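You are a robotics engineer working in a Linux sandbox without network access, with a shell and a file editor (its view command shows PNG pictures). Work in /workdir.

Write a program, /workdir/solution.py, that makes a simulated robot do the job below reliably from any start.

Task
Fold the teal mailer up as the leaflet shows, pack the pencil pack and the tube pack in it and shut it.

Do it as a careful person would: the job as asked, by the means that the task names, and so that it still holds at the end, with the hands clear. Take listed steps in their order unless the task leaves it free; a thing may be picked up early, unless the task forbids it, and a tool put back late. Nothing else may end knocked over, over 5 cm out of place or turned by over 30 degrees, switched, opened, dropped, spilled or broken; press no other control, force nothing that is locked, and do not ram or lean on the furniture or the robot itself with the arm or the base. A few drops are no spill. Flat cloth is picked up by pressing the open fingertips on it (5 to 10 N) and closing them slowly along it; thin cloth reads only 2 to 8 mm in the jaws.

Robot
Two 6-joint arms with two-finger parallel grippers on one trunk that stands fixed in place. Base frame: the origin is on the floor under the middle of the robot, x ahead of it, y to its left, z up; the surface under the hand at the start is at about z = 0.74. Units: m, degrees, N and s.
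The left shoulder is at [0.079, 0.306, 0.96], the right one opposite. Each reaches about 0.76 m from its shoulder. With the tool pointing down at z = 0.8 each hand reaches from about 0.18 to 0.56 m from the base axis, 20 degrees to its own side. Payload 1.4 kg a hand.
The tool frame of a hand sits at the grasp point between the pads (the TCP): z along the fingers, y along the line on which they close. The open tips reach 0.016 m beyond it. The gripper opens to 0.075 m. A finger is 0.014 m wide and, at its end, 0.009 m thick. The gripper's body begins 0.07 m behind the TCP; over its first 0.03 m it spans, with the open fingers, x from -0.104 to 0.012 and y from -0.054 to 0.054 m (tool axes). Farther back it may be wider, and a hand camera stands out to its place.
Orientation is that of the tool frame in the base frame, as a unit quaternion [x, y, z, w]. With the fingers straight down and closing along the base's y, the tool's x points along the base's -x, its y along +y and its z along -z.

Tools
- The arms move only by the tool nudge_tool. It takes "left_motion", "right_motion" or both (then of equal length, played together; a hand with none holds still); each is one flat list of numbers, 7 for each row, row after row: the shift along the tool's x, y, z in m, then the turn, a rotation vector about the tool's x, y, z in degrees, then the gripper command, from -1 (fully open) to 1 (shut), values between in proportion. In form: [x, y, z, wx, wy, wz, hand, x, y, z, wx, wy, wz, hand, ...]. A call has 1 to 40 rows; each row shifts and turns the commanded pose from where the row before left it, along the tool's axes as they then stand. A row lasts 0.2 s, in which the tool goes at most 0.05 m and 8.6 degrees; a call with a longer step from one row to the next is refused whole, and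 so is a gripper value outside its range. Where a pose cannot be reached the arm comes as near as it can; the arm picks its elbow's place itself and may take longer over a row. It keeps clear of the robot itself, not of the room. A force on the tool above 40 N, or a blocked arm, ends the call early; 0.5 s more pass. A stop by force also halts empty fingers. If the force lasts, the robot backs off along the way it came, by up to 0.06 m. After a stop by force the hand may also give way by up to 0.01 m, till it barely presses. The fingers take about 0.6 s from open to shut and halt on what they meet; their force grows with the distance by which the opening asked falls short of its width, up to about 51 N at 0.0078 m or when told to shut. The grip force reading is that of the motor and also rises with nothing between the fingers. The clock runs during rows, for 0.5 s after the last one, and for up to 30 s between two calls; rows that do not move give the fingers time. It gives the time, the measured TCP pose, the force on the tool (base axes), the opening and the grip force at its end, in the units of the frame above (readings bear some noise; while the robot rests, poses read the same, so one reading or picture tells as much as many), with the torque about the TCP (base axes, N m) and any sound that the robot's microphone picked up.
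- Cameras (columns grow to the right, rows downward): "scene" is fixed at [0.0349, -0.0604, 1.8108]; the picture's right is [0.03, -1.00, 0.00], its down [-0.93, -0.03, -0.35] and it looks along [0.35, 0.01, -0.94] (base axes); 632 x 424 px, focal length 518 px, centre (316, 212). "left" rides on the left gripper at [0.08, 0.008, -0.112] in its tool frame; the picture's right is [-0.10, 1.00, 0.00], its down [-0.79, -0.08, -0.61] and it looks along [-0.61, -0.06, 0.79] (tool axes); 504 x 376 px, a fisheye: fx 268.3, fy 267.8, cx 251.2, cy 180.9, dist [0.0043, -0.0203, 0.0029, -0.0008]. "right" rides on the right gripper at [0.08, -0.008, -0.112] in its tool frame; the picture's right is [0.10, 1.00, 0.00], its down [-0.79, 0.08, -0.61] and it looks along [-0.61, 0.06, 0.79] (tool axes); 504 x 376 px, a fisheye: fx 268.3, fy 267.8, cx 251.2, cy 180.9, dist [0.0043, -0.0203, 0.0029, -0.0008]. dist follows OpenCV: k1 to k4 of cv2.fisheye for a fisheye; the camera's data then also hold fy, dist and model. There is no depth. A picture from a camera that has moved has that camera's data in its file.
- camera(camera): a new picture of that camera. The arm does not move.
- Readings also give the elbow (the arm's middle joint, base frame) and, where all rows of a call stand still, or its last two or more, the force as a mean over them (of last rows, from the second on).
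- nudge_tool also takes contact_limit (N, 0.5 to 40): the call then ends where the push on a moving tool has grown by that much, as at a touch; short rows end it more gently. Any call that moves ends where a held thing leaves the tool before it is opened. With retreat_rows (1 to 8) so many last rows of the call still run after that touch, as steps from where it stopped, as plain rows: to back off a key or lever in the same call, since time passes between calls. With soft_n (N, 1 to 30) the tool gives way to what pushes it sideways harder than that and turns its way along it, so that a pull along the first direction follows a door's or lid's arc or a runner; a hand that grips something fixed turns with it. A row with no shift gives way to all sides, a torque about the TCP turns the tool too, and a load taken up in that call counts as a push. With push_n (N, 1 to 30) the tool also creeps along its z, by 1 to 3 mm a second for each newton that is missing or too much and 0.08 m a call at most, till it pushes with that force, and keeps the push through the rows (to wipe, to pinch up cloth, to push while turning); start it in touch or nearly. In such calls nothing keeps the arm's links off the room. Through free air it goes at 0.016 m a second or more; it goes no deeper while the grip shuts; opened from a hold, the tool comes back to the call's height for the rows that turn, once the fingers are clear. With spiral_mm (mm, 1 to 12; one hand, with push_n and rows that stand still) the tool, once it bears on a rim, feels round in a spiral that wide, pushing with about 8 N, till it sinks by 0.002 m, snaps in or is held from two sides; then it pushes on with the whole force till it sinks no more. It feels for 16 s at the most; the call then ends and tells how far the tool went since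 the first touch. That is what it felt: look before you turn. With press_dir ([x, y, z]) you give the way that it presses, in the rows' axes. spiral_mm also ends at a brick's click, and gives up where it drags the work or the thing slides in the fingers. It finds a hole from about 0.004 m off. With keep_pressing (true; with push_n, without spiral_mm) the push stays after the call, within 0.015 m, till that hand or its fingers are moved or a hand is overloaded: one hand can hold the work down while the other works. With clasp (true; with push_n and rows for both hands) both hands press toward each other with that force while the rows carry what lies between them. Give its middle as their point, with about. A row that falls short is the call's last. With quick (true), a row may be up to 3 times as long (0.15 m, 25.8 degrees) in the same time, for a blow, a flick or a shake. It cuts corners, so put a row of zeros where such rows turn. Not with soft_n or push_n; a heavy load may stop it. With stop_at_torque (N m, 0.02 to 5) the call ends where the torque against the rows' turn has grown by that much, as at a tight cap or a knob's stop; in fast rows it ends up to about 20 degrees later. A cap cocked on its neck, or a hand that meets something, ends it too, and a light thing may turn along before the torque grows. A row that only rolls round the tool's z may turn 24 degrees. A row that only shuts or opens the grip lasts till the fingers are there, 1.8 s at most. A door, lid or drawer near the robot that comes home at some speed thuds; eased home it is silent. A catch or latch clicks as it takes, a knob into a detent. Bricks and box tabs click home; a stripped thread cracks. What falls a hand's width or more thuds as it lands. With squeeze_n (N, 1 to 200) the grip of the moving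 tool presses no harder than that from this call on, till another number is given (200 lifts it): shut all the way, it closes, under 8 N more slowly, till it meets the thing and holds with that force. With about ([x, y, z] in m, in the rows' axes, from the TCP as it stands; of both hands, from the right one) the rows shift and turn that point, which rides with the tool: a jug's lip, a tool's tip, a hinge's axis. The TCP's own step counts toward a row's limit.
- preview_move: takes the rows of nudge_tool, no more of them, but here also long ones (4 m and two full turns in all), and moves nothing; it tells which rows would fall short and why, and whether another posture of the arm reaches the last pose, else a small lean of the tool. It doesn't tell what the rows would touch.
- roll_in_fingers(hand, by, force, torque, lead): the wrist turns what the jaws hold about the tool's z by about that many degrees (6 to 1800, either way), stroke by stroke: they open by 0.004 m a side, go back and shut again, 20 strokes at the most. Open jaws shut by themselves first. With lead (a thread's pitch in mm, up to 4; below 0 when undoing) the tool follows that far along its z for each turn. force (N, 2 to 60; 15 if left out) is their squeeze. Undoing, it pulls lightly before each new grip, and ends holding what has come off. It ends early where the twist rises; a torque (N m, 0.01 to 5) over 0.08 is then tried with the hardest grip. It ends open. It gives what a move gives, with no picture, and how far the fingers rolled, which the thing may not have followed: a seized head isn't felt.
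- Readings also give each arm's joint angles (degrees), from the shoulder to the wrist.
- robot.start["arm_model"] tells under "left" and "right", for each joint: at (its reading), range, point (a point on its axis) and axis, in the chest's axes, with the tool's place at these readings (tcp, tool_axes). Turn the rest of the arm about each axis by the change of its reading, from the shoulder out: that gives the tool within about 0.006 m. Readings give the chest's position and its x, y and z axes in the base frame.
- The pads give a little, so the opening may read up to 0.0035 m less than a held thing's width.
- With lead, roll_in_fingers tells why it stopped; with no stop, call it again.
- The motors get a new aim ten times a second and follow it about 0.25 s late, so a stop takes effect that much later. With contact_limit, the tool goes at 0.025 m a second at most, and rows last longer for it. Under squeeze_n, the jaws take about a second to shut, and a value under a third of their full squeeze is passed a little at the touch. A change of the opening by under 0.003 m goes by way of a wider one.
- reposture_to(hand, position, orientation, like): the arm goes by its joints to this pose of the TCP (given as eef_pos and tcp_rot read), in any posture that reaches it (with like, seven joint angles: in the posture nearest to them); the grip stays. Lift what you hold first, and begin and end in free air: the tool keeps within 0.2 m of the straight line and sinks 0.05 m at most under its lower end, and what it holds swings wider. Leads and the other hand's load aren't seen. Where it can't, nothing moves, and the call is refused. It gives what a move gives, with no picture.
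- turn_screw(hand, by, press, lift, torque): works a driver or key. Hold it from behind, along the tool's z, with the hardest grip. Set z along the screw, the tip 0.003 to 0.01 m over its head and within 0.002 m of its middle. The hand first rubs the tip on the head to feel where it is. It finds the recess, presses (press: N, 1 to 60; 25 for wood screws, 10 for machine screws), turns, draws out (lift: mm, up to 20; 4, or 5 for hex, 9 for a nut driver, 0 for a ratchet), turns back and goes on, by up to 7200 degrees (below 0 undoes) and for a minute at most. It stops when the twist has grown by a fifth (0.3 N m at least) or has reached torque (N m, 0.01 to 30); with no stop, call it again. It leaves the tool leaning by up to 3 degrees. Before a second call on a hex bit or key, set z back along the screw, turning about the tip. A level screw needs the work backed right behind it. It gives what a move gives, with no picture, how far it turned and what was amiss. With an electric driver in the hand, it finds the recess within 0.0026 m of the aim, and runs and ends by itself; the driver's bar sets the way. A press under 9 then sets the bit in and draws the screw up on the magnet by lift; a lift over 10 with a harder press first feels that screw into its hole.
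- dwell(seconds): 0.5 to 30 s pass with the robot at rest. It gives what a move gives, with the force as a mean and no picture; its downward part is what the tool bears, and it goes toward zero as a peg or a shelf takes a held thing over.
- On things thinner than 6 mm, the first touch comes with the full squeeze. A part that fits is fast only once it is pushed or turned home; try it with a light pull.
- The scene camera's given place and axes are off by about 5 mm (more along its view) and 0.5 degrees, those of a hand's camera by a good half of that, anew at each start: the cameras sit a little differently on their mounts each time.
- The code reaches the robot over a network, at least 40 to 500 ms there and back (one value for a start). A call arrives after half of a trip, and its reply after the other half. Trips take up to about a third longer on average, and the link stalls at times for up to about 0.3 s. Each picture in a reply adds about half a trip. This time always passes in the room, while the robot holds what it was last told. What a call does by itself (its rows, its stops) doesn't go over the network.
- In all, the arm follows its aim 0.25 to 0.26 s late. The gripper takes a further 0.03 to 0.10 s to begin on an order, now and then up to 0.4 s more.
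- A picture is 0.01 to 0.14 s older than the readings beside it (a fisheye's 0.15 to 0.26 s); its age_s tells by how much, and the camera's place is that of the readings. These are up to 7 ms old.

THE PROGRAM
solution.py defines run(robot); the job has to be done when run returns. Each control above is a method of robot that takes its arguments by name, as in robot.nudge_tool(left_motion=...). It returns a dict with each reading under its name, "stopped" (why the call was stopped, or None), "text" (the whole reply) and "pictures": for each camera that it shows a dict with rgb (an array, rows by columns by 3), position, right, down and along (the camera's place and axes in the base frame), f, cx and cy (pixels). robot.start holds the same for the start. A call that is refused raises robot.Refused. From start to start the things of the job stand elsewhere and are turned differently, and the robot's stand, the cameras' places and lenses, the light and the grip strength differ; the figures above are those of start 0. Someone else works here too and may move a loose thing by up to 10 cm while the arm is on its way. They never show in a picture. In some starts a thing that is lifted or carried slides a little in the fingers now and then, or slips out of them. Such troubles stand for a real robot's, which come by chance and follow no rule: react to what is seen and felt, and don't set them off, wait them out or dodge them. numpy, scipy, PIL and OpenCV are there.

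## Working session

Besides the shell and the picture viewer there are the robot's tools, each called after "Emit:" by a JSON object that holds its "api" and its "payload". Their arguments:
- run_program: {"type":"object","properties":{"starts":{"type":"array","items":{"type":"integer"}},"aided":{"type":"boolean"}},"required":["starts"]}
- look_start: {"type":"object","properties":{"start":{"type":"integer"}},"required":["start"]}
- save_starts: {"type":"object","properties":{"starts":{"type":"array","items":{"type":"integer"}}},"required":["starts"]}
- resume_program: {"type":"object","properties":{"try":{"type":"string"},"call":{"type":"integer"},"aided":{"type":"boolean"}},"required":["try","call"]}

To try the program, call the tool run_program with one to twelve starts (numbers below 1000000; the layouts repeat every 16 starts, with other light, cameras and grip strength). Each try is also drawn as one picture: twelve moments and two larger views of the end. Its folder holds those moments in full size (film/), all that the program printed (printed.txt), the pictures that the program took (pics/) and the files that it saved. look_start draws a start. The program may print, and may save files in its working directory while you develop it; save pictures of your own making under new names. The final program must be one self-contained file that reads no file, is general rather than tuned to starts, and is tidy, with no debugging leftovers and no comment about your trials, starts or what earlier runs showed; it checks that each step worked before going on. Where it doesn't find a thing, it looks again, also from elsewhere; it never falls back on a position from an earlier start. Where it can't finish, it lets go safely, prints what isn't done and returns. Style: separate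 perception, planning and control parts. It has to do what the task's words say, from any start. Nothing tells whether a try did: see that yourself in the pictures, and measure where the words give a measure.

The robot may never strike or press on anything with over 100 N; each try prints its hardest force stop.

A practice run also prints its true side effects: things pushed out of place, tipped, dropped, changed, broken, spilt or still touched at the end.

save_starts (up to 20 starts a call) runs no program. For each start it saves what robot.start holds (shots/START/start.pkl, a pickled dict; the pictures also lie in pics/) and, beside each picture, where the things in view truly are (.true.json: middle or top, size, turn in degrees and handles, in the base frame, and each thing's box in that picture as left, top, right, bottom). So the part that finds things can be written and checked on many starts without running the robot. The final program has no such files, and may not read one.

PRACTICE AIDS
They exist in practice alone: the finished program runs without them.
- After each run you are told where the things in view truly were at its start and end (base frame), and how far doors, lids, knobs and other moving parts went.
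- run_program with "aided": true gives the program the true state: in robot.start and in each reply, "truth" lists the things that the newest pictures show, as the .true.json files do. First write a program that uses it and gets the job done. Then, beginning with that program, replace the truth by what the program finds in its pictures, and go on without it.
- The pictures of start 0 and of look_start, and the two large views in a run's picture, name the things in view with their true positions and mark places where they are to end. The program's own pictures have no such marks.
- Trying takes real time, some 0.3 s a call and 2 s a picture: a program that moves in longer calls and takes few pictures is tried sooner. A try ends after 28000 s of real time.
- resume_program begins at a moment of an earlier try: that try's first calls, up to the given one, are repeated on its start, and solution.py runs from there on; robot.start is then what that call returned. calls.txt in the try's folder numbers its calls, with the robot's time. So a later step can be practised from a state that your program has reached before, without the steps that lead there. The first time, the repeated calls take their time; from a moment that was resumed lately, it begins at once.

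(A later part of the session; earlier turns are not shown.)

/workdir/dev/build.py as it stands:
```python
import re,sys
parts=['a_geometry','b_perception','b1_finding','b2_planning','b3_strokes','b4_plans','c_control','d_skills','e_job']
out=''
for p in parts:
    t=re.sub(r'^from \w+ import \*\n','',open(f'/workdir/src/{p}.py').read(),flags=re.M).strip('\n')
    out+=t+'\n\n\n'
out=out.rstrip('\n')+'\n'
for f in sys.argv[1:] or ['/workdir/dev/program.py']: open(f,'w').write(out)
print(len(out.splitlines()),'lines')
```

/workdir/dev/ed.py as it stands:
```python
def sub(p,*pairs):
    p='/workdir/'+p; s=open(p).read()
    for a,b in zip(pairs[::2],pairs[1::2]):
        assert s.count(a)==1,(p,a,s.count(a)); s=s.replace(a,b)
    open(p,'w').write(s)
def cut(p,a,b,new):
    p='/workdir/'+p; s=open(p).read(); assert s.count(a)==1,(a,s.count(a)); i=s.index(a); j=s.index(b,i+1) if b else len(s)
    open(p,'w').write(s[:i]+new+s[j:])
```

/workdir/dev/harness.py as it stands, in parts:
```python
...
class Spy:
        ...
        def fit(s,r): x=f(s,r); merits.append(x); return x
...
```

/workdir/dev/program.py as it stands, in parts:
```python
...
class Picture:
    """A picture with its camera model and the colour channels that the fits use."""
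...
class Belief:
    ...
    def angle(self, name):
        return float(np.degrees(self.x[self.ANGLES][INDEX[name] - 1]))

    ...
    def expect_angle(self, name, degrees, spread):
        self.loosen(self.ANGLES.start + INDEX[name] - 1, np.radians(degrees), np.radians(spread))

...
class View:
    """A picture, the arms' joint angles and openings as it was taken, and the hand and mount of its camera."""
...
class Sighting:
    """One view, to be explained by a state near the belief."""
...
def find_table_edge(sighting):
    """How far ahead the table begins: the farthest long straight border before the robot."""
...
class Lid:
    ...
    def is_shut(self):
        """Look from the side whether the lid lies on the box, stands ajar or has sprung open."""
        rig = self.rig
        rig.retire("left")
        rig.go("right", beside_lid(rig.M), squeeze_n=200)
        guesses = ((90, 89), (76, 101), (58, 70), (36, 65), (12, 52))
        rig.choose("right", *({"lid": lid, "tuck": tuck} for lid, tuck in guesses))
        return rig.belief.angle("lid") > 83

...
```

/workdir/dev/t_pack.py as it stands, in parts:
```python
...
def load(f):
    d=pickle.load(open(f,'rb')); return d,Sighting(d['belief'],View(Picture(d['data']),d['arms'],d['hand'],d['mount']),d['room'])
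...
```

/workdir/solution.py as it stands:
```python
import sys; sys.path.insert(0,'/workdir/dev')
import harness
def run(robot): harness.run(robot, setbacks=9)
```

```bash
cd /workdir && sed -n 1,266p src/a_geometry.py
```

```text
"""Fold the teal mailer, pack the two packs in it and shut it."""
import contextlib
import copy
import itertools
import math

import cv2
import numpy as np
from scipy.ndimage import map_coordinates, median_filter
from scipy.optimize import least_squares
from scipy.spatial import ConvexHull, cKDTree
from scipy.spatial.transform import Rotation

# ======================================================================================
# Geometry
# ======================================================================================

HANDS = ("left", "right")
SIDE = {"left": 1.0, "right": -1.0}
OTHER = {"left": "right", "right": "left"}
EX, EY, UP = np.eye(3)
MM = 1e-3
TABLE = 0.74
TIP = 0.016


def sind(a):
    return np.sin(np.radians(a))


def cosd(a):
    return np.cos(np.radians(a))


def wrap(a, period=360.0):
    return (a + period / 2) % period - period / 2


def unit(v):
    v = np.asarray(v, float)
    return v / (np.linalg.norm(v, axis=-1, keepdims=True) + 1e-12)


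def exp_rot(v):
    t = float(np.sqrt(v[0] ** 2 + v[1] ** 2 + v[2] ** 2)) + 1e-12
    k = np.array([[0, -v[2], v[1]], [v[2], 0, -v[0]], [-v[1], v[0], 0]]) / t
    return np.eye(3) + np.sin(t) * k + (1 - np.cos(t)) * k @ k


def log_rot(R):
    return Rotation.from_matrix(R).as_rotvec()


def turn(axis, degrees):
    return exp_rot(unit(axis) * np.radians(degrees))


def pose(p=(0, 0, 0), R=np.eye(3)):
    T = np.eye(4)
    T[:3, :3], T[:3, 3] = R, p
    return T


def inverse(T):
    return pose(-T[:3, :3].T @ T[:3, 3], T[:3, :3].T)


def apply(T, points):
    return np.asarray(points, float) @ T[:3, :3].T + T[:3, 3]


def shifted(T, d):
    return pose(T[:3, 3] + d, T[:3, :3])


def nudged(T, twist):
    """T shifted by twist[:3] and turned about its own origin by twist[3:], in outer axes."""
    return pose(T[:3, 3] + twist[:3], exp_rot(twist[3:]) @ T[:3, :3])


def frame(z, x):
    z = unit(z)
    x = unit(x - z * np.dot(x, z))
    return np.column_stack([x, np.cross(z, x), z])


def table_pose(x, y, yaw):
    return pose([x, y, TABLE], turn(UP, yaw))


def yaw_of(T):
    return float(np.degrees(np.arctan2(T[1, 0], T[0, 0])))


def between(A, B, t):
    R = A[:3, :3] @ exp_rot(t * log_rot(A[:3, :3].T @ B[:3, :3]))
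    return pose(A[:3, 3] * (1 - t) + B[:3, 3] * t, R)


def steps(A, B, shift, degrees):
    angle = np.degrees(np.linalg.norm(log_rot(A[:3, :3].T @ B[:3, :3])))
    return max(1, int(np.ceil(max(np.linalg.norm(A[:3, 3] - B[:3, 3]) / shift, angle / degrees) - 1e-9)))


class Kinematics:
    """One arm's joint chain, all joints at zero, and its closed-form inverse."""

    LOW = np.radians([-148, -88, 2, -88, 2, -118])
    HIGH = np.radians([173, 118, 175, 88, 178, 118])

    def __init__(self, hand):
        s = self.side = SIDE[hand]
        y = 0.3 * s
        self.shoulder = np.array([0.06, y, 0.96])
        self.points = np.array([[0.06, y, 0.92], [0.08, y, 0.96], [0.08, y, 1.224],
                                [0.02, y, 1.469], [0.02, y, 1.543], [0.02, y, 1.543]])
        self.axes = np.array([[0, 0, -s], [0, 1, 0], [0, 1, 0], [0, 1, 0], [-s, 0, 0], [0, 1, 0]], float)
        self.tool = pose([0.064, y - s * 0.1663, 1.543], [[1, 0, 0], [0, 0, -s], [0, s, 0]])

    def chain(self, q):
        """The tool pose, and a point on each joint's axis with that axis."""
        T, points, axes = np.eye(4), [], []
        for p, a, angle in zip(self.points, self.axes, q):
            points.append(apply(T, p))
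            axes.append(T[:3, :3] @ a)
            R = exp_rot(a * angle)
            T = T @ pose(p - R @ p, R)
        return T @ self.tool, np.array(points), np.array(axes)

    def forward(self, q):
        return self.chain(q)[0]

    def jacobian(self, q):
        T, points, axes = self.chain(q)
        return np.vstack([np.cross(axes, T[:3, 3] - points).T, axes.T])

    def solve(self, T):
        """Joint angles for a tool pose, or None beyond the arm's length."""
        s = self.side
        x, z = T[:3, 0].tolist(), T[:3, 2].tolist()
        wrist = (T[:3, 3] - 0.1663 * T[:3, 2] - 0.044 * T[:3, 0] - self.shoulder).tolist()
        azimuth = math.atan2(wrist[1], wrist[0])
        ca, sa = math.cos(azimuth), math.sin(azimuth)
        pitch = math.atan2(ca * z[0] + sa * z[1], z[2]) % (2 * math.pi)
        cp, sp = math.cos(pitch), math.sin(pitch)
        r, h = math.hypot(wrist[0], wrist[1]) - 0.02 - 0.074 * sp, wrist[2] - 0.074 * cp
        upper, fore, crank = 0.264, math.hypot(0.06, 0.245), math.atan2(0.06, 0.245)
        c = (r * r + h * h - upper ** 2 - fore ** 2) / (2 * upper * fore)
        if abs(c) > 1:
            return None
        elbow = math.acos(c)
        lift = math.atan2(r, h) - math.atan2(fore * math.sin(elbow), upper + fore * c)
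        sway = math.acos(min(max(s * (sa * z[0] - ca * z[1]), -1), 1))
        ahead, aside = ca * x[0] + sa * x[1], ca * x[1] - sa * x[0]
        roll = math.atan2(-s * aside * math.sin(sway) - (sp * ahead + cp * x[2]) * math.cos(sway),
                          cp * ahead - sp * x[2])
        return np.array([-s * azimuth, lift, elbow + crank, pitch - lift - elbow - crank, sway, roll])

    def slack(self, q):
        """Degrees left to the nearest joint limit or to a stretched elbow."""
        return math.degrees(min(np.minimum(q - self.LOW, self.HIGH - q).min(), q[2] - 0.5))

    def margin(self, T):
        q = self.solve(T)
        return -90.0 if q is None else self.slack(q)


KINEMATICS = {hand: Kinematics(hand) for hand in HANDS}


# ======================================================================================
# The mailer: u runs along its length, v toward the lid, w up
# ======================================================================================

CARD = 3 * MM
HALF_LENGTH = 88 * MM
TAG, HAND_AT = {1: "+", -1: "-"}, {1: "right", -1: "left"}
SPANS = {"lid": (-60, 100), "front ear": (-25, 105), "back ear": (-60, 105), "wing": (-20, 180)}


class Panel:
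    """A convex piece of the blank. Its outline (mm) begins and ends on its crease."""

    def __init__(self, name, parent, outward, outline, creases=()):
        self.name, self.parent = name, parent
        self.span = np.radians(SPANS.get(name.strip("+-"), (-8, 120)))
        self.outline = np.column_stack([np.array(outline) * MM, np.zeros(len(outline))])
        self.hinge = (self.outline[0] + self.outline[-1]) / 2
        self.axis = np.cross([*outward, 0.0], UP)
        self.middle = self.outline.mean(0)
        self.along = unit(np.roll(self.outline, -1, 0) - self.outline)
        self.normals = np.cross(self.along, UP)
        self.normals *= np.sign(((self.outline - self.middle) * self.normals).sum(1))[:, None]
        self.creases = {len(outline) - 1, *creases}

    def contains(self, points, margin=0.0):
        return (points @ self.normals.T - (self.outline * self.normals).sum(1) < margin).all(-1)


def _panels():
    def symmetric(half):
        return half + [(-u, v) for u, v in reversed(half)]

    corner = [(49 + 22 * cosd(a), 238 + 22 * sind(a)) for a in (0, 30, 60, 90)]
    panels = [
        Panel("floor", None, (1, 0), symmetric([(88, -51.5), (88, 51.5)]), (0, 1, 2)),
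        Panel("front", "floor", (0, -1), symmetric([(85, -51.5), (85, -109.5)]), (0, 2)),
        Panel("back", "floor", (0, 1), symmetric([(85, 51.5), (85, 109.5)]), (0, 1, 2)),
        Panel("lid", "back", (0, 1), symmetric([(77, 109.5), (77, 209)]), (0, 1, 2)),
        Panel("tuck", "lid", (0, 1), symmetric([(71, 209)] + corner)),
    ]
    ear = [(85, 55), (130, 55), (130, 92), (108, 107), (85, 107)]
    wing = [(77, 114), (85, 116), (95, 121), (105, 129), (115, 140), (125, 154), (125, 186), (77, 203)]
    for s, tag in TAG.items():
        def add(name, parent, outline, creases=()):
            panels.append(Panel(name + tag, parent, (s, 0), [(s * u, v) for u, v in outline], creases))

        add("front ear", "front", [(u, -v) for u, v in ear])
        add("back ear", "back", ear)
        add("wing", "lid", wing)
        add("outer", "floor", [(88, -53), (146.3, -53), (146.3, 53), (88, 53)], (1,))
        add("top", "outer" + tag, [(146.3, -49.5), (153, -49.5), (153, 49.5), (146.3, 49.5)], (1,))
        add("inner", "top" + tag, [(153, -49.5), (209.5, -47), (209.5, 47), (153, 49.5)])
    return panels


PANELS = _panels()
INDEX = {panel.name: k for k, panel in enumerate(PANELS)}
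PARENT = [INDEX.get(panel.parent, -1) for panel in PANELS]


def panel_poses(M, angles):
    """For each panel, the motion from the flat blank's mid-plane to its place; angles in radians."""
    poses = [M @ pose([0, 0, CARD / 2])]
    for panel, parent, angle in zip(PANELS[1:], PARENT[1:], angles):
        R = exp_rot(panel.axis * angle)
        poses.append(poses[parent] @ pose(panel.hinge - R @ panel.hinge, R))
    return np.array(poses)


def carried_by():
    """Which panels (rows) each crease (columns) carries."""
    table = np.zeros((len(PANELS), len(PANELS)), bool)
    for k in range(1, len(PANELS)):
        table[k] = table[PARENT[k]]
        table[k, k] = True
    return table[:, 1:]


CARRIED = carried_by()


def _panel_samples(panel, spacing=12 * MM):
    low, high = panel.outline.min(0), panel.outline.max(0)
    grid = np.array([[u, v, 0] for u in np.arange(low[0], high[0], 2 * spacing)
                     for v in np.arange(low[1], high[1], 2 * spacing)])
    borders = [np.linspace(a, b, int(np.linalg.norm(b - a) / spacing) + 1, endpoint=False)
               for a, b in zip(panel.outline, np.roll(panel.outline, -1, 0))]
    return np.vstack([grid[panel.contains(grid)]] + borders)


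PANEL_SAMPLES = [_panel_samples(panel) for panel in PANELS]


def mailer_points(M, angles):
    return np.vstack([apply(T, samples) for T, samples in zip(panel_poses(M, angles), PANEL_SAMPLES)])
```

```bash
cd /workdir && cat > dev/t_shut2.py <<'E'
import sys,glob,re,pickle,os
sys.path.insert(0,'/workdir/dev')
import harness
from harness import *
out=pickle.load(open('/workdir/tmp/shutviews.pkl','rb'))
part=int(sys.argv[1])
sel=[o for o in out if '/089' in o[0] or '/09' in o[0]]
seen=0
for k,o in enumerate(sel):
    if k%2!=part: continue
    if 'start121' in o[0] and k%5: continue
    d=pickle.load(open(o[0],'rb'))
    v=View(Picture(d['data']),d['arms'],d['hand'],d['mount']); res=[]
    for lid,tuck in ((90,89),(76,101)):
        b=copy.deepcopy(d['belief']); b.expect_angle('lid',lid,3); b.expect_angle('tuck',tuck,3)
        f=Sighting(b,v,d['room']).fit(np.random.default_rng(0)); b.x=f.x
        res.append('m%.0f lid%.1f tuck%.0f fr%.0f back%.0f'%(f.merit,b.angle('lid'),b.angle('tuck'),b.angle('front'),b.angle('back')))
    print(o[0][14:-4],'true lid %.0f front %.0f back %.0f'%(o[1],o[3],o[4]),res,flush=True)
E
(python dev/t_shut2.py 0 > tmp/s0.txt & python dev/t_shut2.py 1 > tmp/s1.txt; wait); sort tmp/s0.txt tmp/s1.txt | cut -c1-170
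```

```text
089_start100/views/325 true lid 91 front 89 back 91 ['m8 lid89.4 tuck89 fr90 back88', 'm11 lid86.5 tuck101 fr89 back89']
089_start100/views/333 true lid 91 front 89 back 91 ['m11 lid88.9 tuck89 fr90 back89', 'm-3 lid79.5 tuck101 fr90 back89']
089_start101/views/350 true lid 91 front 84 back 91 ['m15 lid88.5 tuck89 fr87 back90', 'm15 lid85.6 tuck101 fr87 back90']
089_start101/views/358 true lid 91 front 89 back 91 ['m12 lid88.1 tuck89 fr90 back90', 'm7 lid82.0 tuck101 fr90 back90']
089_start1013/views/345 true lid 91 front 84 back 91 ['m14 lid88.7 tuck89 fr87 back90', 'm10 lid84.3 tuck101 fr85 back90']
089_start1013/views/353 true lid 91 front 89 back 91 ['m15 lid88.3 tuck89 fr90 back90', 'm13 lid84.4 tuck101 fr90 back90']
089_start102/views/330 true lid 90 front 84 back 91 ['m10 lid89.1 tuck89 fr87 back89', 'm9 lid86.4 tuck101 fr86 back90']
089_start102/views/338 true lid 90 front 89 back 91 ['m7 lid89.2 tuck89 fr90 back90', 'm14 lid87.0 tuck101 fr90 back90']
089_start105/views/312 true lid 90 front 85 back 91 ['m-29 lid87.6 tuck89 fr87 back91', 'm-28 lid83.0 tuck101 fr86 back94']
089_start105/views/320 true lid 90 front 89 back 91 ['m-23 lid86.7 tuck89 fr90 back93', 'm-28 lid82.7 tuck101 fr89 back94']
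089_start106/views/278 true lid 90 front 84 back 91 ['m-11 lid88.0 tuck89 fr88 back92', 'm-5 lid84.8 tuck101 fr88 back93']
089_start106/views/286 true lid 90 front 89 back 91 ['m5 lid87.1 tuck89 fr90 back93', 'm4 lid83.8 tuck101 fr90 back93']
089_start107/views/292 true lid 89 front 86 back 91 ['m14 lid88.1 tuck89 fr88 back89', 'm16 lid86.6 tuck101 fr87 back90']
089_start107/views/300 true lid 89 front 89 back 91 ['m12 lid88.3 tuck89 fr90 back90', 'm13 lid84.9 tuck101 fr89 back90']
089_start108/views/313 true lid 90 front 86 back 91 ['m9 lid88.1 tuck89 fr87 back91', 'm16 lid85.8 tuck101 fr86 back91']
089_start108/views/321 true lid 90 front 89 back 91 ['m13 lid87.5 tuck89 fr90 back91', 'm14 lid84.6 tuck101 fr90 back92']
089_start109/views/348 true lid 91 front 85 back 91 ['m9 lid88.8 tuck89 fr87 back90', 'm13 lid85.1 tuck101 fr87 back91']
089_start109/views/356 true lid 91 front 89 back 91 ['m9 lid88.0 tuck89 fr90 back91', 'm10 lid84.3 tuck101 fr90 back91']
089_start110/views/310 true lid 89 front 86 back 91 ['m16 lid87.7 tuck89 fr88 back90', 'm19 lid85.7 tuck101 fr87 back91']
089_start110/views/318 true lid 89 front 89 back 91 ['m17 lid87.8 tuck89 fr90 back91', 'm17 lid84.3 tuck101 fr89 back91']
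089_start96/views/328 true lid 91 front 86 back 91 ['m13 lid89.0 tuck89 fr88 back90', 'm11 lid85.7 tuck101 fr87 back90']
089_start96/views/336 true lid 91 front 89 back 91 ['m14 lid89.0 tuck89 fr90 back90', 'm18 lid86.9 tuck101 fr90 back90']
089_start97/views/273 true lid 90 front 89 back 91 ['m10 lid88.5 tuck89 fr89 back90', 'm9 lid83.8 tuck101 fr89 back91']
089_start97/views/281 true lid 90 front 89 back 91 ['m15 lid88.8 tuck89 fr90 back90', 'm18 lid86.5 tuck101 fr90 back91']
090_start111/views/308 true lid 90 front 86 back 91 ['m14 lid88.5 tuck89 fr89 back90', 'm10 lid84.5 tuck101 fr88 back90']
090_start111/views/316 true lid 90 front 89 back 91 ['m15 lid88.7 tuck89 fr90 back90', 'm17 lid85.2 tuck101 fr89 back90']
090_start112/views/339 true lid 90 front 85 back 91 ['m7 lid88.7 tuck89 fr88 back90', 'm7 lid84.7 tuck101 fr87 back91']
090_start112/views/347 true lid 90 front 89 back 91 ['m12 lid88.8 tuck89 fr90 back90', 'm16 lid86.4 tuck101 fr90 back91']
090_start113/views/283 true lid 89 front 89 back 91 ['m6 lid88.7 tuck89 fr90 back91', 'm-1 lid81.8 tuck101 fr90 back91']
090_start113/views/291 true lid 89 front 89 back 91 ['m9 lid88.8 tuck89 fr90 back90', 'm16 lid86.4 tuck101 fr89 back91']
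090_start114/views/305 true lid 90 front 84 back 91 ['m20 lid88.3 tuck89 fr86 back90', 'm17 lid85.0 tuck101 fr86 back90']
090_start114/views/313 true lid 90 front 89 back 91 ['m19 lid88.4 tuck89 fr90 back90', 'm20 lid85.7 tuck101 fr89 back90']
090_start115/views/333 true lid 91 front 84 back 91 ['m17 lid88.0 tuck89 fr87 back90', 'm17 lid85.7 tuck101 fr87 back90']
090_start115/views/341 true lid 91 front 89 back 91 ['m19 lid88.3 tuck89 fr90 back90', 'm21 lid85.9 tuck101 fr90 back90']
090_start116/views/302 true lid 91 front 88 back 91 ['m13 lid88.2 tuck89 fr89 back90', 'm17 lid85.4 tuck101 fr89 back91']
090_start116/views/310 true lid 90 front 89 back 91 ['m18 lid88.0 tuck89 fr90 back91', 'm20 lid85.5 tuck101 fr90 back91']
090_start117/views/304 true lid 91 front 85 back 91 ['m8 lid88.8 tuck89 fr87 back90', 'm11 lid85.3 tuck101 fr86 back90']
090_start117/views/312 true lid 91 front 89 back 91 ['m15 lid88.7 tuck89 fr90 back90', 'm17 lid85.7 tuck101 fr90 back90']
090_start118/views/318 true lid 91 front 84 back 91 ['m2 lid88.8 tuck89 fr87 back90', 'm-0 lid84.3 tuck101 fr86 back90']
090_start118/views/326 true lid 91 front 89 back 91 ['m2 lid88.6 tuck89 fr90 back90', 'm-1 lid82.9 tuck101 fr90 back90']
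090_start119/views/294 true lid 91 front 85 back 91 ['m12 lid87.9 tuck89 fr87 back91', 'm12 lid84.7 tuck101 fr87 back91']
090_start119/views/302 true lid 91 front 89 back 91 ['m12 lid88.3 tuck89 fr90 back90', 'm17 lid85.3 tuck101 fr90 back91']
090_start120/views/342 true lid 90 front 89 back 91 ['m14 lid90.1 tuck89 fr90 back88', 'm18 lid87.9 tuck101 fr89 back89']
090_start120/views/350 true lid 90 front 89 back 91 ['m12 lid89.1 tuck89 fr90 back89', 'm17 lid86.5 tuck101 fr90 back90']
090_start133/views/281 true lid 91 front 85 back 91 ['m15 lid88.2 tuck89 fr87 back90', 'm17 lid84.9 tuck101 fr87 back91']
090_start133/views/289 true lid 91 front 89 back 91 ['m20 lid88.0 tuck89 fr90 back91', 'm21 lid84.9 tuck101 fr90 back91']
090_start149/views/294 true lid 91 front 84 back 91 ['m16 lid89.3 tuck89 fr87 back90', 'm12 lid84.1 tuck101 fr85 back90']
090_start149/views/302 true lid 91 front 89 back 91 ['m15 lid88.9 tuck89 fr90 back90', 'm20 lid86.6 tuck101 fr89 back90']
091_start121/views/337 true lid 92 front 85 back 91 ['m-13 lid85.7 tuck89 fr87 back94', 'm-8 lid82.5 tuck101 fr87 back95']
091_start121/views/373 true lid 92 front 85 back 90 ['m-17 lid85.1 tuck89 fr87 back95', 'm-11 lid82.4 tuck101 fr87 back95']
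091_start121/views/409 true lid 93 front 85 back 89 ['m-21 lid84.8 tuck89 fr87 back95', 'm-16 lid82.3 tuck101 fr87 back95']
091_start122/views/298 true lid 90 front 84 back 91 ['m9 lid88.1 tuck89 fr88 back91', 'm7 lid83.0 tuck101 fr87 back92']
091_start122/views/306 true lid 90 front 89 back 91 ['m13 lid88.0 tuck89 fr90 back91', 'm16 lid84.9 tuck101 fr89 back91']
091_start123/views/271 true lid 90 front 85 back 91 ['m9 lid88.3 tuck89 fr88 back90', 'm5 lid85.7 tuck101 fr88 back90']
091_start123/views/279 true lid 89 front 89 back 91 ['m13 lid88.6 tuck89 fr90 back90', 'm16 lid86.1 tuck101 fr90 back90']
091_start124/views/289 true lid 91 front 85 back 91 ['m7 lid88.3 tuck89 fr87 back91', 'm10 lid84.8 tuck101 fr87 back91']
091_start124/views/297 true lid 91 front 89 back 91 ['m12 lid87.9 tuck89 fr90 back91', 'm13 lid84.9 tuck101 fr90 back92']
091_start125/views/327 true lid 91 front 85 back 91 ['m2 lid88.5 tuck89 fr87 back91', 'm8 lid84.8 tuck101 fr87 back91']
091_start125/views/335 true lid 91 front 89 back 91 ['m4 lid87.8 tuck89 fr90 back91', 'm5 lid83.9 tuck101 fr90 back91']
091_start126/views/332 true lid 91 front 89 back 91 ['m10 lid88.3 tuck89 fr90 back90', 'm11 lid84.9 tuck101 fr89 back91']
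091_start126/views/340 true lid 91 front 89 back 91 ['m9 lid88.6 tuck89 fr90 back91', 'm12 lid85.7 tuck101 fr90 back91']
091_start127/views/329 true lid 90 front 86 back 91 ['m13 lid87.8 tuck89 fr88 back90', 'm15 lid85.8 tuck101 fr87 back90']
091_start127/views/337 true lid 90 front 89 back 91 ['m14 lid88.6 tuck89 fr90 back90', 'm17 lid85.6 tuck101 fr90 back91']
091_start128/views/330 true lid 91 front 84 back 91 ['m10 lid88.5 tuck89 fr88 back90', 'm1 lid82.9 tuck100 fr87 back90']
091_start128/views/338 true lid 91 front 89 back 91 ['m5 lid88.8 tuck89 fr90 back90', 'm11 lid86.2 tuck101 fr90 back90']
091_start129/views/283 true lid 91 front 89 back 91 ['m8 lid88.4 tuck89 fr90 back91', 'm12 lid85.0 tuck101 fr89 back91']
091_start129/views/291 true lid 91 front 89 back 91 ['m15 lid88.7 tuck89 fr90 back91', 'm17 lid85.5 tuck101 fr90 back91']
091_start130/views/291 true lid 90 front 89 back 91 ['m8 lid89.5 tuck89 fr89 back89', 'm12 lid86.8 tuck101 fr89 back90']
091_start130/views/299 true lid 90 front 89 back 91 ['m11 lid88.8 tuck89 fr90 back90', 'm15 lid86.2 tuck101 fr89 back90']
091_start131/views/282 true lid 91 front 85 back 91 ['m15 lid88.6 tuck89 fr87 back90', 'm7 lid82.4 tuck100 fr87 back90']
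091_start131/views/290 true lid 91 front 89 back 91 ['m15 lid88.1 tuck89 fr90 back90', 'm10 lid82.0 tuck101 fr90 back90']
091_start134/views/295 true lid 91 front 86 back 91 ['m8 lid88.3 tuck89 fr87 back91', 'm12 lid85.4 tuck101 fr86 back91']
091_start134/views/303 true lid 91 front 89 back 91 ['m16 lid88.2 tuck89 fr90 back91', 'm15 lid85.4 tuck101 fr90 back91']
```

```bash
cd /workdir && grep -n "edge" src/*.py | grep -v "^src/b_perception" | cut -c1-200; for r in runs/089* runs/09*; do echo $r $(grep "ROOM" $r/log.txt | awk '{print $3}'); done; python - <<'E'
import sys,pickle
sys.path.insert(0,'/workdir/dev')
import harness
d=pickle.load(open('/workdir/runs/091_start124/views/002.pkl','rb'))
print(d['where'],d['hand']); print([k for k in d['things']])
E
ls shots | head -50; cat dev/t_find.py | head -40
```

```text
src/b1_finding.py:87:def find_table_edge(sighting):
src/b1_finding.py:163:    chart.free &= chart.points[..., 0] > room.edge - 0.015
src/b1_finding.py:176:    """What is around the mailer: the table's near edge, the leaflet's footprint, and the packs outside and in it."""
src/b1_finding.py:181:        self.edge, self.foot, self.leaflet = 0.0, 0.9, np.zeros((0, 2))
src/b1_finding.py:185:        self.edge = max(find_table_edge(sighting) for sighting in sightings)
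src/b3_strokes.py:56:    """A place on a flap's free edge and how a hand is turned to it. x runs outward from the crease, in mm."""
src/b3_strokes.py:92:        """The extremes of a pinch: one finger presses beside the crease while the other lifts the edge."""
src/b3_strokes.py:97:        """The ways by which the jaws close on a standing flap from above, or on a low one from beyond its edge."""
src/b3_strokes.py:223:    edge, R = np.array([-side * HALF_LENGTH, 0, 0]), turn(EY, -side * degrees)
src/b3_strokes.py:224:    return M @ pose(edge - R @ edge, R)
src/b3_strokes.py:242:    """Open jaws slide over the lid's right edge, stand it up and clamp it."""
src/b4_plans.py:12:            return min(max(wish, room.edge + support), room.foot - clearance)
src/b4_plans.py:70:            support = min(tips.min() - self.room.edge, self.room.foot - 0.02 - tips.max()) / MM
src/b4_plans.py:111:                    if points.mean() > self.room.edge + 0.05 and points.min() > 0.12:
src/b4_plans.py:165:    places = [table_pose(x, y * side, yaw) for x in np.arange(max(room.edge + 0.08, 0.34), 0.56, 0.04)
src/d_skills.py:29:        """One finger holds the flap's root down while the other tips its edge up, as long as the edge stays on it.
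src/d_skills.py:31:        The jaws close on the edge under the given share of the press; tells whether they could."""
runs/089_start100 0.252 0.256
runs/089_start101 0.304 0.300
runs/089_start1013 0.308 0.304
runs/089_start102 0.264 0.260
runs/089_start105 0.268 0.296
runs/089_start106 0.260 0.252
runs/089_start107 0.300 0.300
runs/089_start108 0.260 0.252
runs/089_start109 0.300 0.300
runs/089_start110 0.264 0.252
runs/089_start96 0.256 0.252
runs/089_start97 0.284 0.296
runs/090_start111 0.176 0.172
runs/090_start112 0.252 0.252
runs/090_start113 0.300 0.300
runs/090_start114 0.196 0.208
runs/090_start115 0.248 0.248
runs/090_start116 0.248 0.256
runs/090_start117 0.312 0.304
runs/090_start118 0.256 0.256
runs/090_start119 0.208 0.212
runs/090_start120 0.160 0.200
runs/090_start133 0.272 0.300
runs/090_start149 0.268 0.300
runs/091_start121 0.268 0.300
runs/091_start122 0.260 0.248
runs/091_start123 0.276 0.292
runs/091_start124 0.168 0.308
runs/091_start125 0.300 0.300
runs/091_start126 0.252 0.248
runs/091_start127 0.168 0.164
runs/091_start128 0.252 0.248
runs/091_start129 0.316 0.304
runs/091_start130 0.196 0.208
runs/091_start131 0.256 0.252
runs/091_start134 0.240 0.252
find_things:4 None
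['teal mailer', 'pencil pack', 'inside', 'tube pack', 'right inner wall', 'right front ear', 'right wall top', 'right outer wall', 'left inner wall', 'front wall', 'left wall top', 'right back ear', 'left outer wall', 'left back ear', 'left lid wing', 'left front ear']
0
1
10
11
12
13
14
15
16
17
18
19
2
20
21
22
23
24
25
26
27
28
29
3
30
31
4
5
6
7
8
9
import sys,pickle,json,time; sys.path.insert(0,'/workdir/dev')
from viz import *
from b1_finding import *
for k in map(int,sys.argv[1:]):
    s=pickle.load(open(f'/workdir/shots/{k}/start.pkl','rb')); T={t['name']:t for t in json.load(open(f'/workdir/shots/{k}/pics/000_scene.true.json'))['things']}
    b=Belief(); V=View(Picture(s['pictures']['scene']),arms_of(s)); t0=time.time()
    M,q=locate_mailer(Sighting(b,V)); t1=time.time(); b.expect_place(M,.01,4); f=track(b,V,(),np.random.default_rng(0)); b.x,b.P=f.x,f.P; t2=time.time()
    room=Room(); room.chart([Sighting(b,V)]); t=T['teal mailer']; M=b.place(); S=Sighting(b,V,room.leaflet)
    out='%d q%.2f e[%.0f %.0f %.1f] sh%.2f ag%.2f foot %.2f y %s edge %.2f'%(k,q,*(M[:2,3]-t['centre'][:2])*1e3,wrap(yaw_of(M)-t['yaw']),f.share,f.agreement,room.foot,room.leaflet[:2,1].round(2),room.edge)
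    for p in PACKS:
        X,q=find_pack(S,p,TABLE); t=T.get(p.name)
        out+=' | %s q%.2f'%(p.name[:3],q)+(' e[%.0f %.0f %.0f]'%(*(X[:2,3]-t['centre'][:2])*1e3,wrap(yaw_of(X)-t['yaw'],180)) if t else ' hidden')
    print(out,'t %.1f %.1f %.1f'%(t1-t0,t2-t1,time.time()-t2),flush=True)
```

```bash
cd /workdir && cat > dev/t_edge.py <<'E'
import sys,glob,re,pickle,os
sys.path.insert(0,'/workdir/dev')
import harness
from harness import *
rows=[]
for k,run in enumerate(sorted(glob.glob('/workdir/runs/08[2-9]*')+glob.glob('/workdir/runs/09*'))):
    if k%2!=int(sys.argv[1]) or not os.path.exists(run+'/step1.pkl'): continue
    fs=sorted(glob.glob(run+'/views/*.pkl'))
    ds=[]
    for f in fs[:8]:
        try: d=pickle.load(open(f,'rb'))
        except Exception: break
        ds.append(d)
    first=[d for d in ds if d['where'].startswith('find_things')][-3:]
    later=[d for d in ds if not d['where'].startswith('find_things')]
    if len(first)<3 or not later: continue
    b,room=later[0]['belief'],copy.deepcopy(later[0]['room']); room.leaflet=np.zeros((0,2))
    e=[find_table_edge(Sighting(b,View(Picture(d['data']),d['arms'],d['hand'],d['mount']),room)) for d in first]
    n=int(run.split('start')[1])
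    print('%02d'%(n%16),run[14:],' '.join('%.3f'%x for x in e),'used %.3f'%later[0]['room'].edge,flush=True)
E
(python dev/t_edge.py 0 > tmp/s0.txt & python dev/t_edge.py 1 > tmp/s1.txt; wait); sort tmp/s0.txt tmp/s1.txt | cut -c1-170
```

```text
00 082_start32 0.248 0.252 0.256 used 0.256
00 084_start48 0.248 0.248 0.248 used 0.248
00 085_start64 0.248 0.248 0.248 used 0.248
00 086_start80 0.252 0.248 0.252 used 0.252
00 088_start64 0.248 0.248 0.248 used 0.248
00 088_start80 0.252 0.248 0.252 used 0.252
00 089_start96 0.252 0.248 0.248 used 0.252
00 090_start112 0.252 0.248 0.252 used 0.252
00 091_start128 0.244 0.248 0.248 used 0.248
01 082_start33 0.300 0.300 0.300 used 0.300
01 084_start49 0.300 0.300 0.300 used 0.300
01 085_start49 0.300 0.300 0.300 used 0.300
01 086_start81 0.300 0.300 0.300 used 0.300
01 088_start49 0.300 0.300 0.300 used 0.300
01 089_start97 0.296 0.296 0.296 used 0.296
01 090_start113 0.300 0.300 0.300 used 0.300
01 091_start129 0.304 0.304 0.304 used 0.304
02 082_start34 0.196 0.204 0.204 used 0.204
02 085_start66 0.208 0.208 0.204 used 0.208
02 086_start66 0.208 0.208 0.204 used 0.208
02 090_start114 0.208 0.208 0.204 used 0.208
02 091_start130 0.204 0.208 0.204 used 0.208
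03 084_start51 0.252 0.256 0.252 used 0.256
03 085_start51 0.252 0.256 0.252 used 0.256
03 086_start83 0.248 0.248 0.248 used 0.248
03 088_start51 0.252 0.256 0.252 used 0.256
03 090_start115 0.248 0.248 0.248 used 0.248
03 091_start131 0.252 0.252 0.244 used 0.252
04 082_start36 0.256 0.256 0.256 used 0.256
04 084_start52 0.256 0.256 0.256 used 0.256
04 085_start52 0.256 0.256 0.256 used 0.256
04 086_start52 0.256 0.256 0.256 used 0.256
04 089_start100 0.256 0.256 0.256 used 0.256
04 090_start116 0.256 0.256 0.252 used 0.256
05 082_start37 0.300 0.300 0.296 used 0.300
05 084_start53 0.300 0.300 0.296 used 0.300
05 086_start85 0.304 0.304 0.300 used 0.304
05 089_start101 0.300 0.300 0.296 used 0.300
05 089_start1013 0.304 0.304 0.300 used 0.304
05 090_start117 0.304 0.304 0.304 used 0.304
05 090_start133 0.300 0.300 0.296 used 0.300
05 090_start149 0.296 0.300 0.296 used 0.300
06 084_start54 0.260 0.260 0.256 used 0.260
06 086_start86 0.256 0.256 0.252 used 0.256
06 089_start102 0.256 0.260 0.252 used 0.260
06 090_start118 0.256 0.256 0.252 used 0.256
06 091_start134 0.252 0.252 0.248 used 0.252
07 082_start39 0.168 0.164 0.168 used 0.168
07 085_start71 0.164 0.160 0.164 used 0.164
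07 086_start71 0.164 0.160 0.164 used 0.164
07 088_start71 0.164 0.160 0.164 used 0.164
07 090_start119 0.212 0.160 0.160 used 0.212
08 082_start40 0.196 0.196 0.196 used 0.196
08 084_start56 0.200 0.196 0.152 used 0.200
08 085_start72 0.200 0.200 0.152 used 0.200
08 086_start88 0.200 0.196 0.148 used 0.200
08 090_start120 0.200 0.200 0.196 used 0.200
09 082_start41 0.300 0.296 0.300 used 0.300
09 084_start57 0.304 0.300 0.304 used 0.304
09 085_start57 0.304 0.300 0.304 used 0.304
09 088_start57 0.304 0.300 0.304 used 0.304
09 089_start105 0.272 0.296 0.296 used 0.296
09 091_start121 0.300 0.292 0.300 used 0.300
10 084_start58 0.248 0.252 0.248 used 0.252
10 086_start90 0.244 0.248 0.244 used 0.248
10 089_start106 0.252 0.252 0.244 used 0.252
10 091_start122 0.248 0.248 0.248 used 0.248
11 082_start43 0.296 0.300 0.300 used 0.300
11 084_start59 0.300 0.300 0.300 used 0.300
11 089_start107 0.296 0.296 0.300 used 0.300
11 091_start123 0.288 0.292 0.292 used 0.292
12 082_start44 0.248 0.248 0.248 used 0.248
12 085_start76 0.252 0.248 0.248 used 0.252
12 088_start76 0.252 0.248 0.248 used 0.252
12 089_start108 0.252 0.252 0.252 used 0.252
12 091_start124 0.308 0.252 0.248 used 0.308
13 082_start45 0.300 0.300 0.304 used 0.304
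13 085_start77 0.300 0.300 0.300 used 0.300
13 089_start109 0.300 0.296 0.300 used 0.300
13 091_start125 0.300 0.300 0.300 used 0.300
14 084_start62 0.244 0.244 0.244 used 0.244
14 085_start62 0.244 0.244 0.244 used 0.244
14 086_start78 0.244 0.248 0.244 used 0.248
14 088_start78 0.244 0.248 0.244 used 0.248
14 089_start110 0.252 0.252 0.252 used 0.252
14 091_start126 0.248 0.248 0.248 used 0.248
15 082_start47 0.172 0.156 0.160 used 0.172
15 084_start63 0.168 0.160 0.160 used 0.168
15 085_start63 0.168 0.160 0.160 used 0.168
15 086_start79 0.172 0.160 0.160 used 0.172
15 088_start1007 0.180 0.160 0.160 used 0.180
15 088_start63 0.168 0.160 0.160 used 0.168
15 090_start111 0.172 0.164 0.164 used 0.172
15 091_start127 0.164 0.164 0.164 used 0.164
```

```bash
cd /workdir && python - <<'E'
import sys; sys.path.insert(0,'dev')
from ed import *
sub('src/b1_finding.py','''        self.edge = max(find_table_edge(sighting) for sighting in sightings)
''','''        self.edge = sorted(map(find_table_edge, sightings))[len(sightings) // 2]
''')
sub('src/d_skills.py','''        return rig.belief.angle("lid") > 83''','''        return rig.belief.angle("lid") > 80''')
E
cp -r src old/src_092; python dev/build.py solution.py; python dev/lint.py; wc -l solution.py; cmp solution.py dev/program.py
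```

```text
2733 lines
unused local move_together numbers 1749
unused local move_together numbers 1752
{120: 0, 125: 0, 130: 0, 135: 0, 140: 0}
2733 solution.py
solution.py dev/program.py differ: byte 42185, line 882
```

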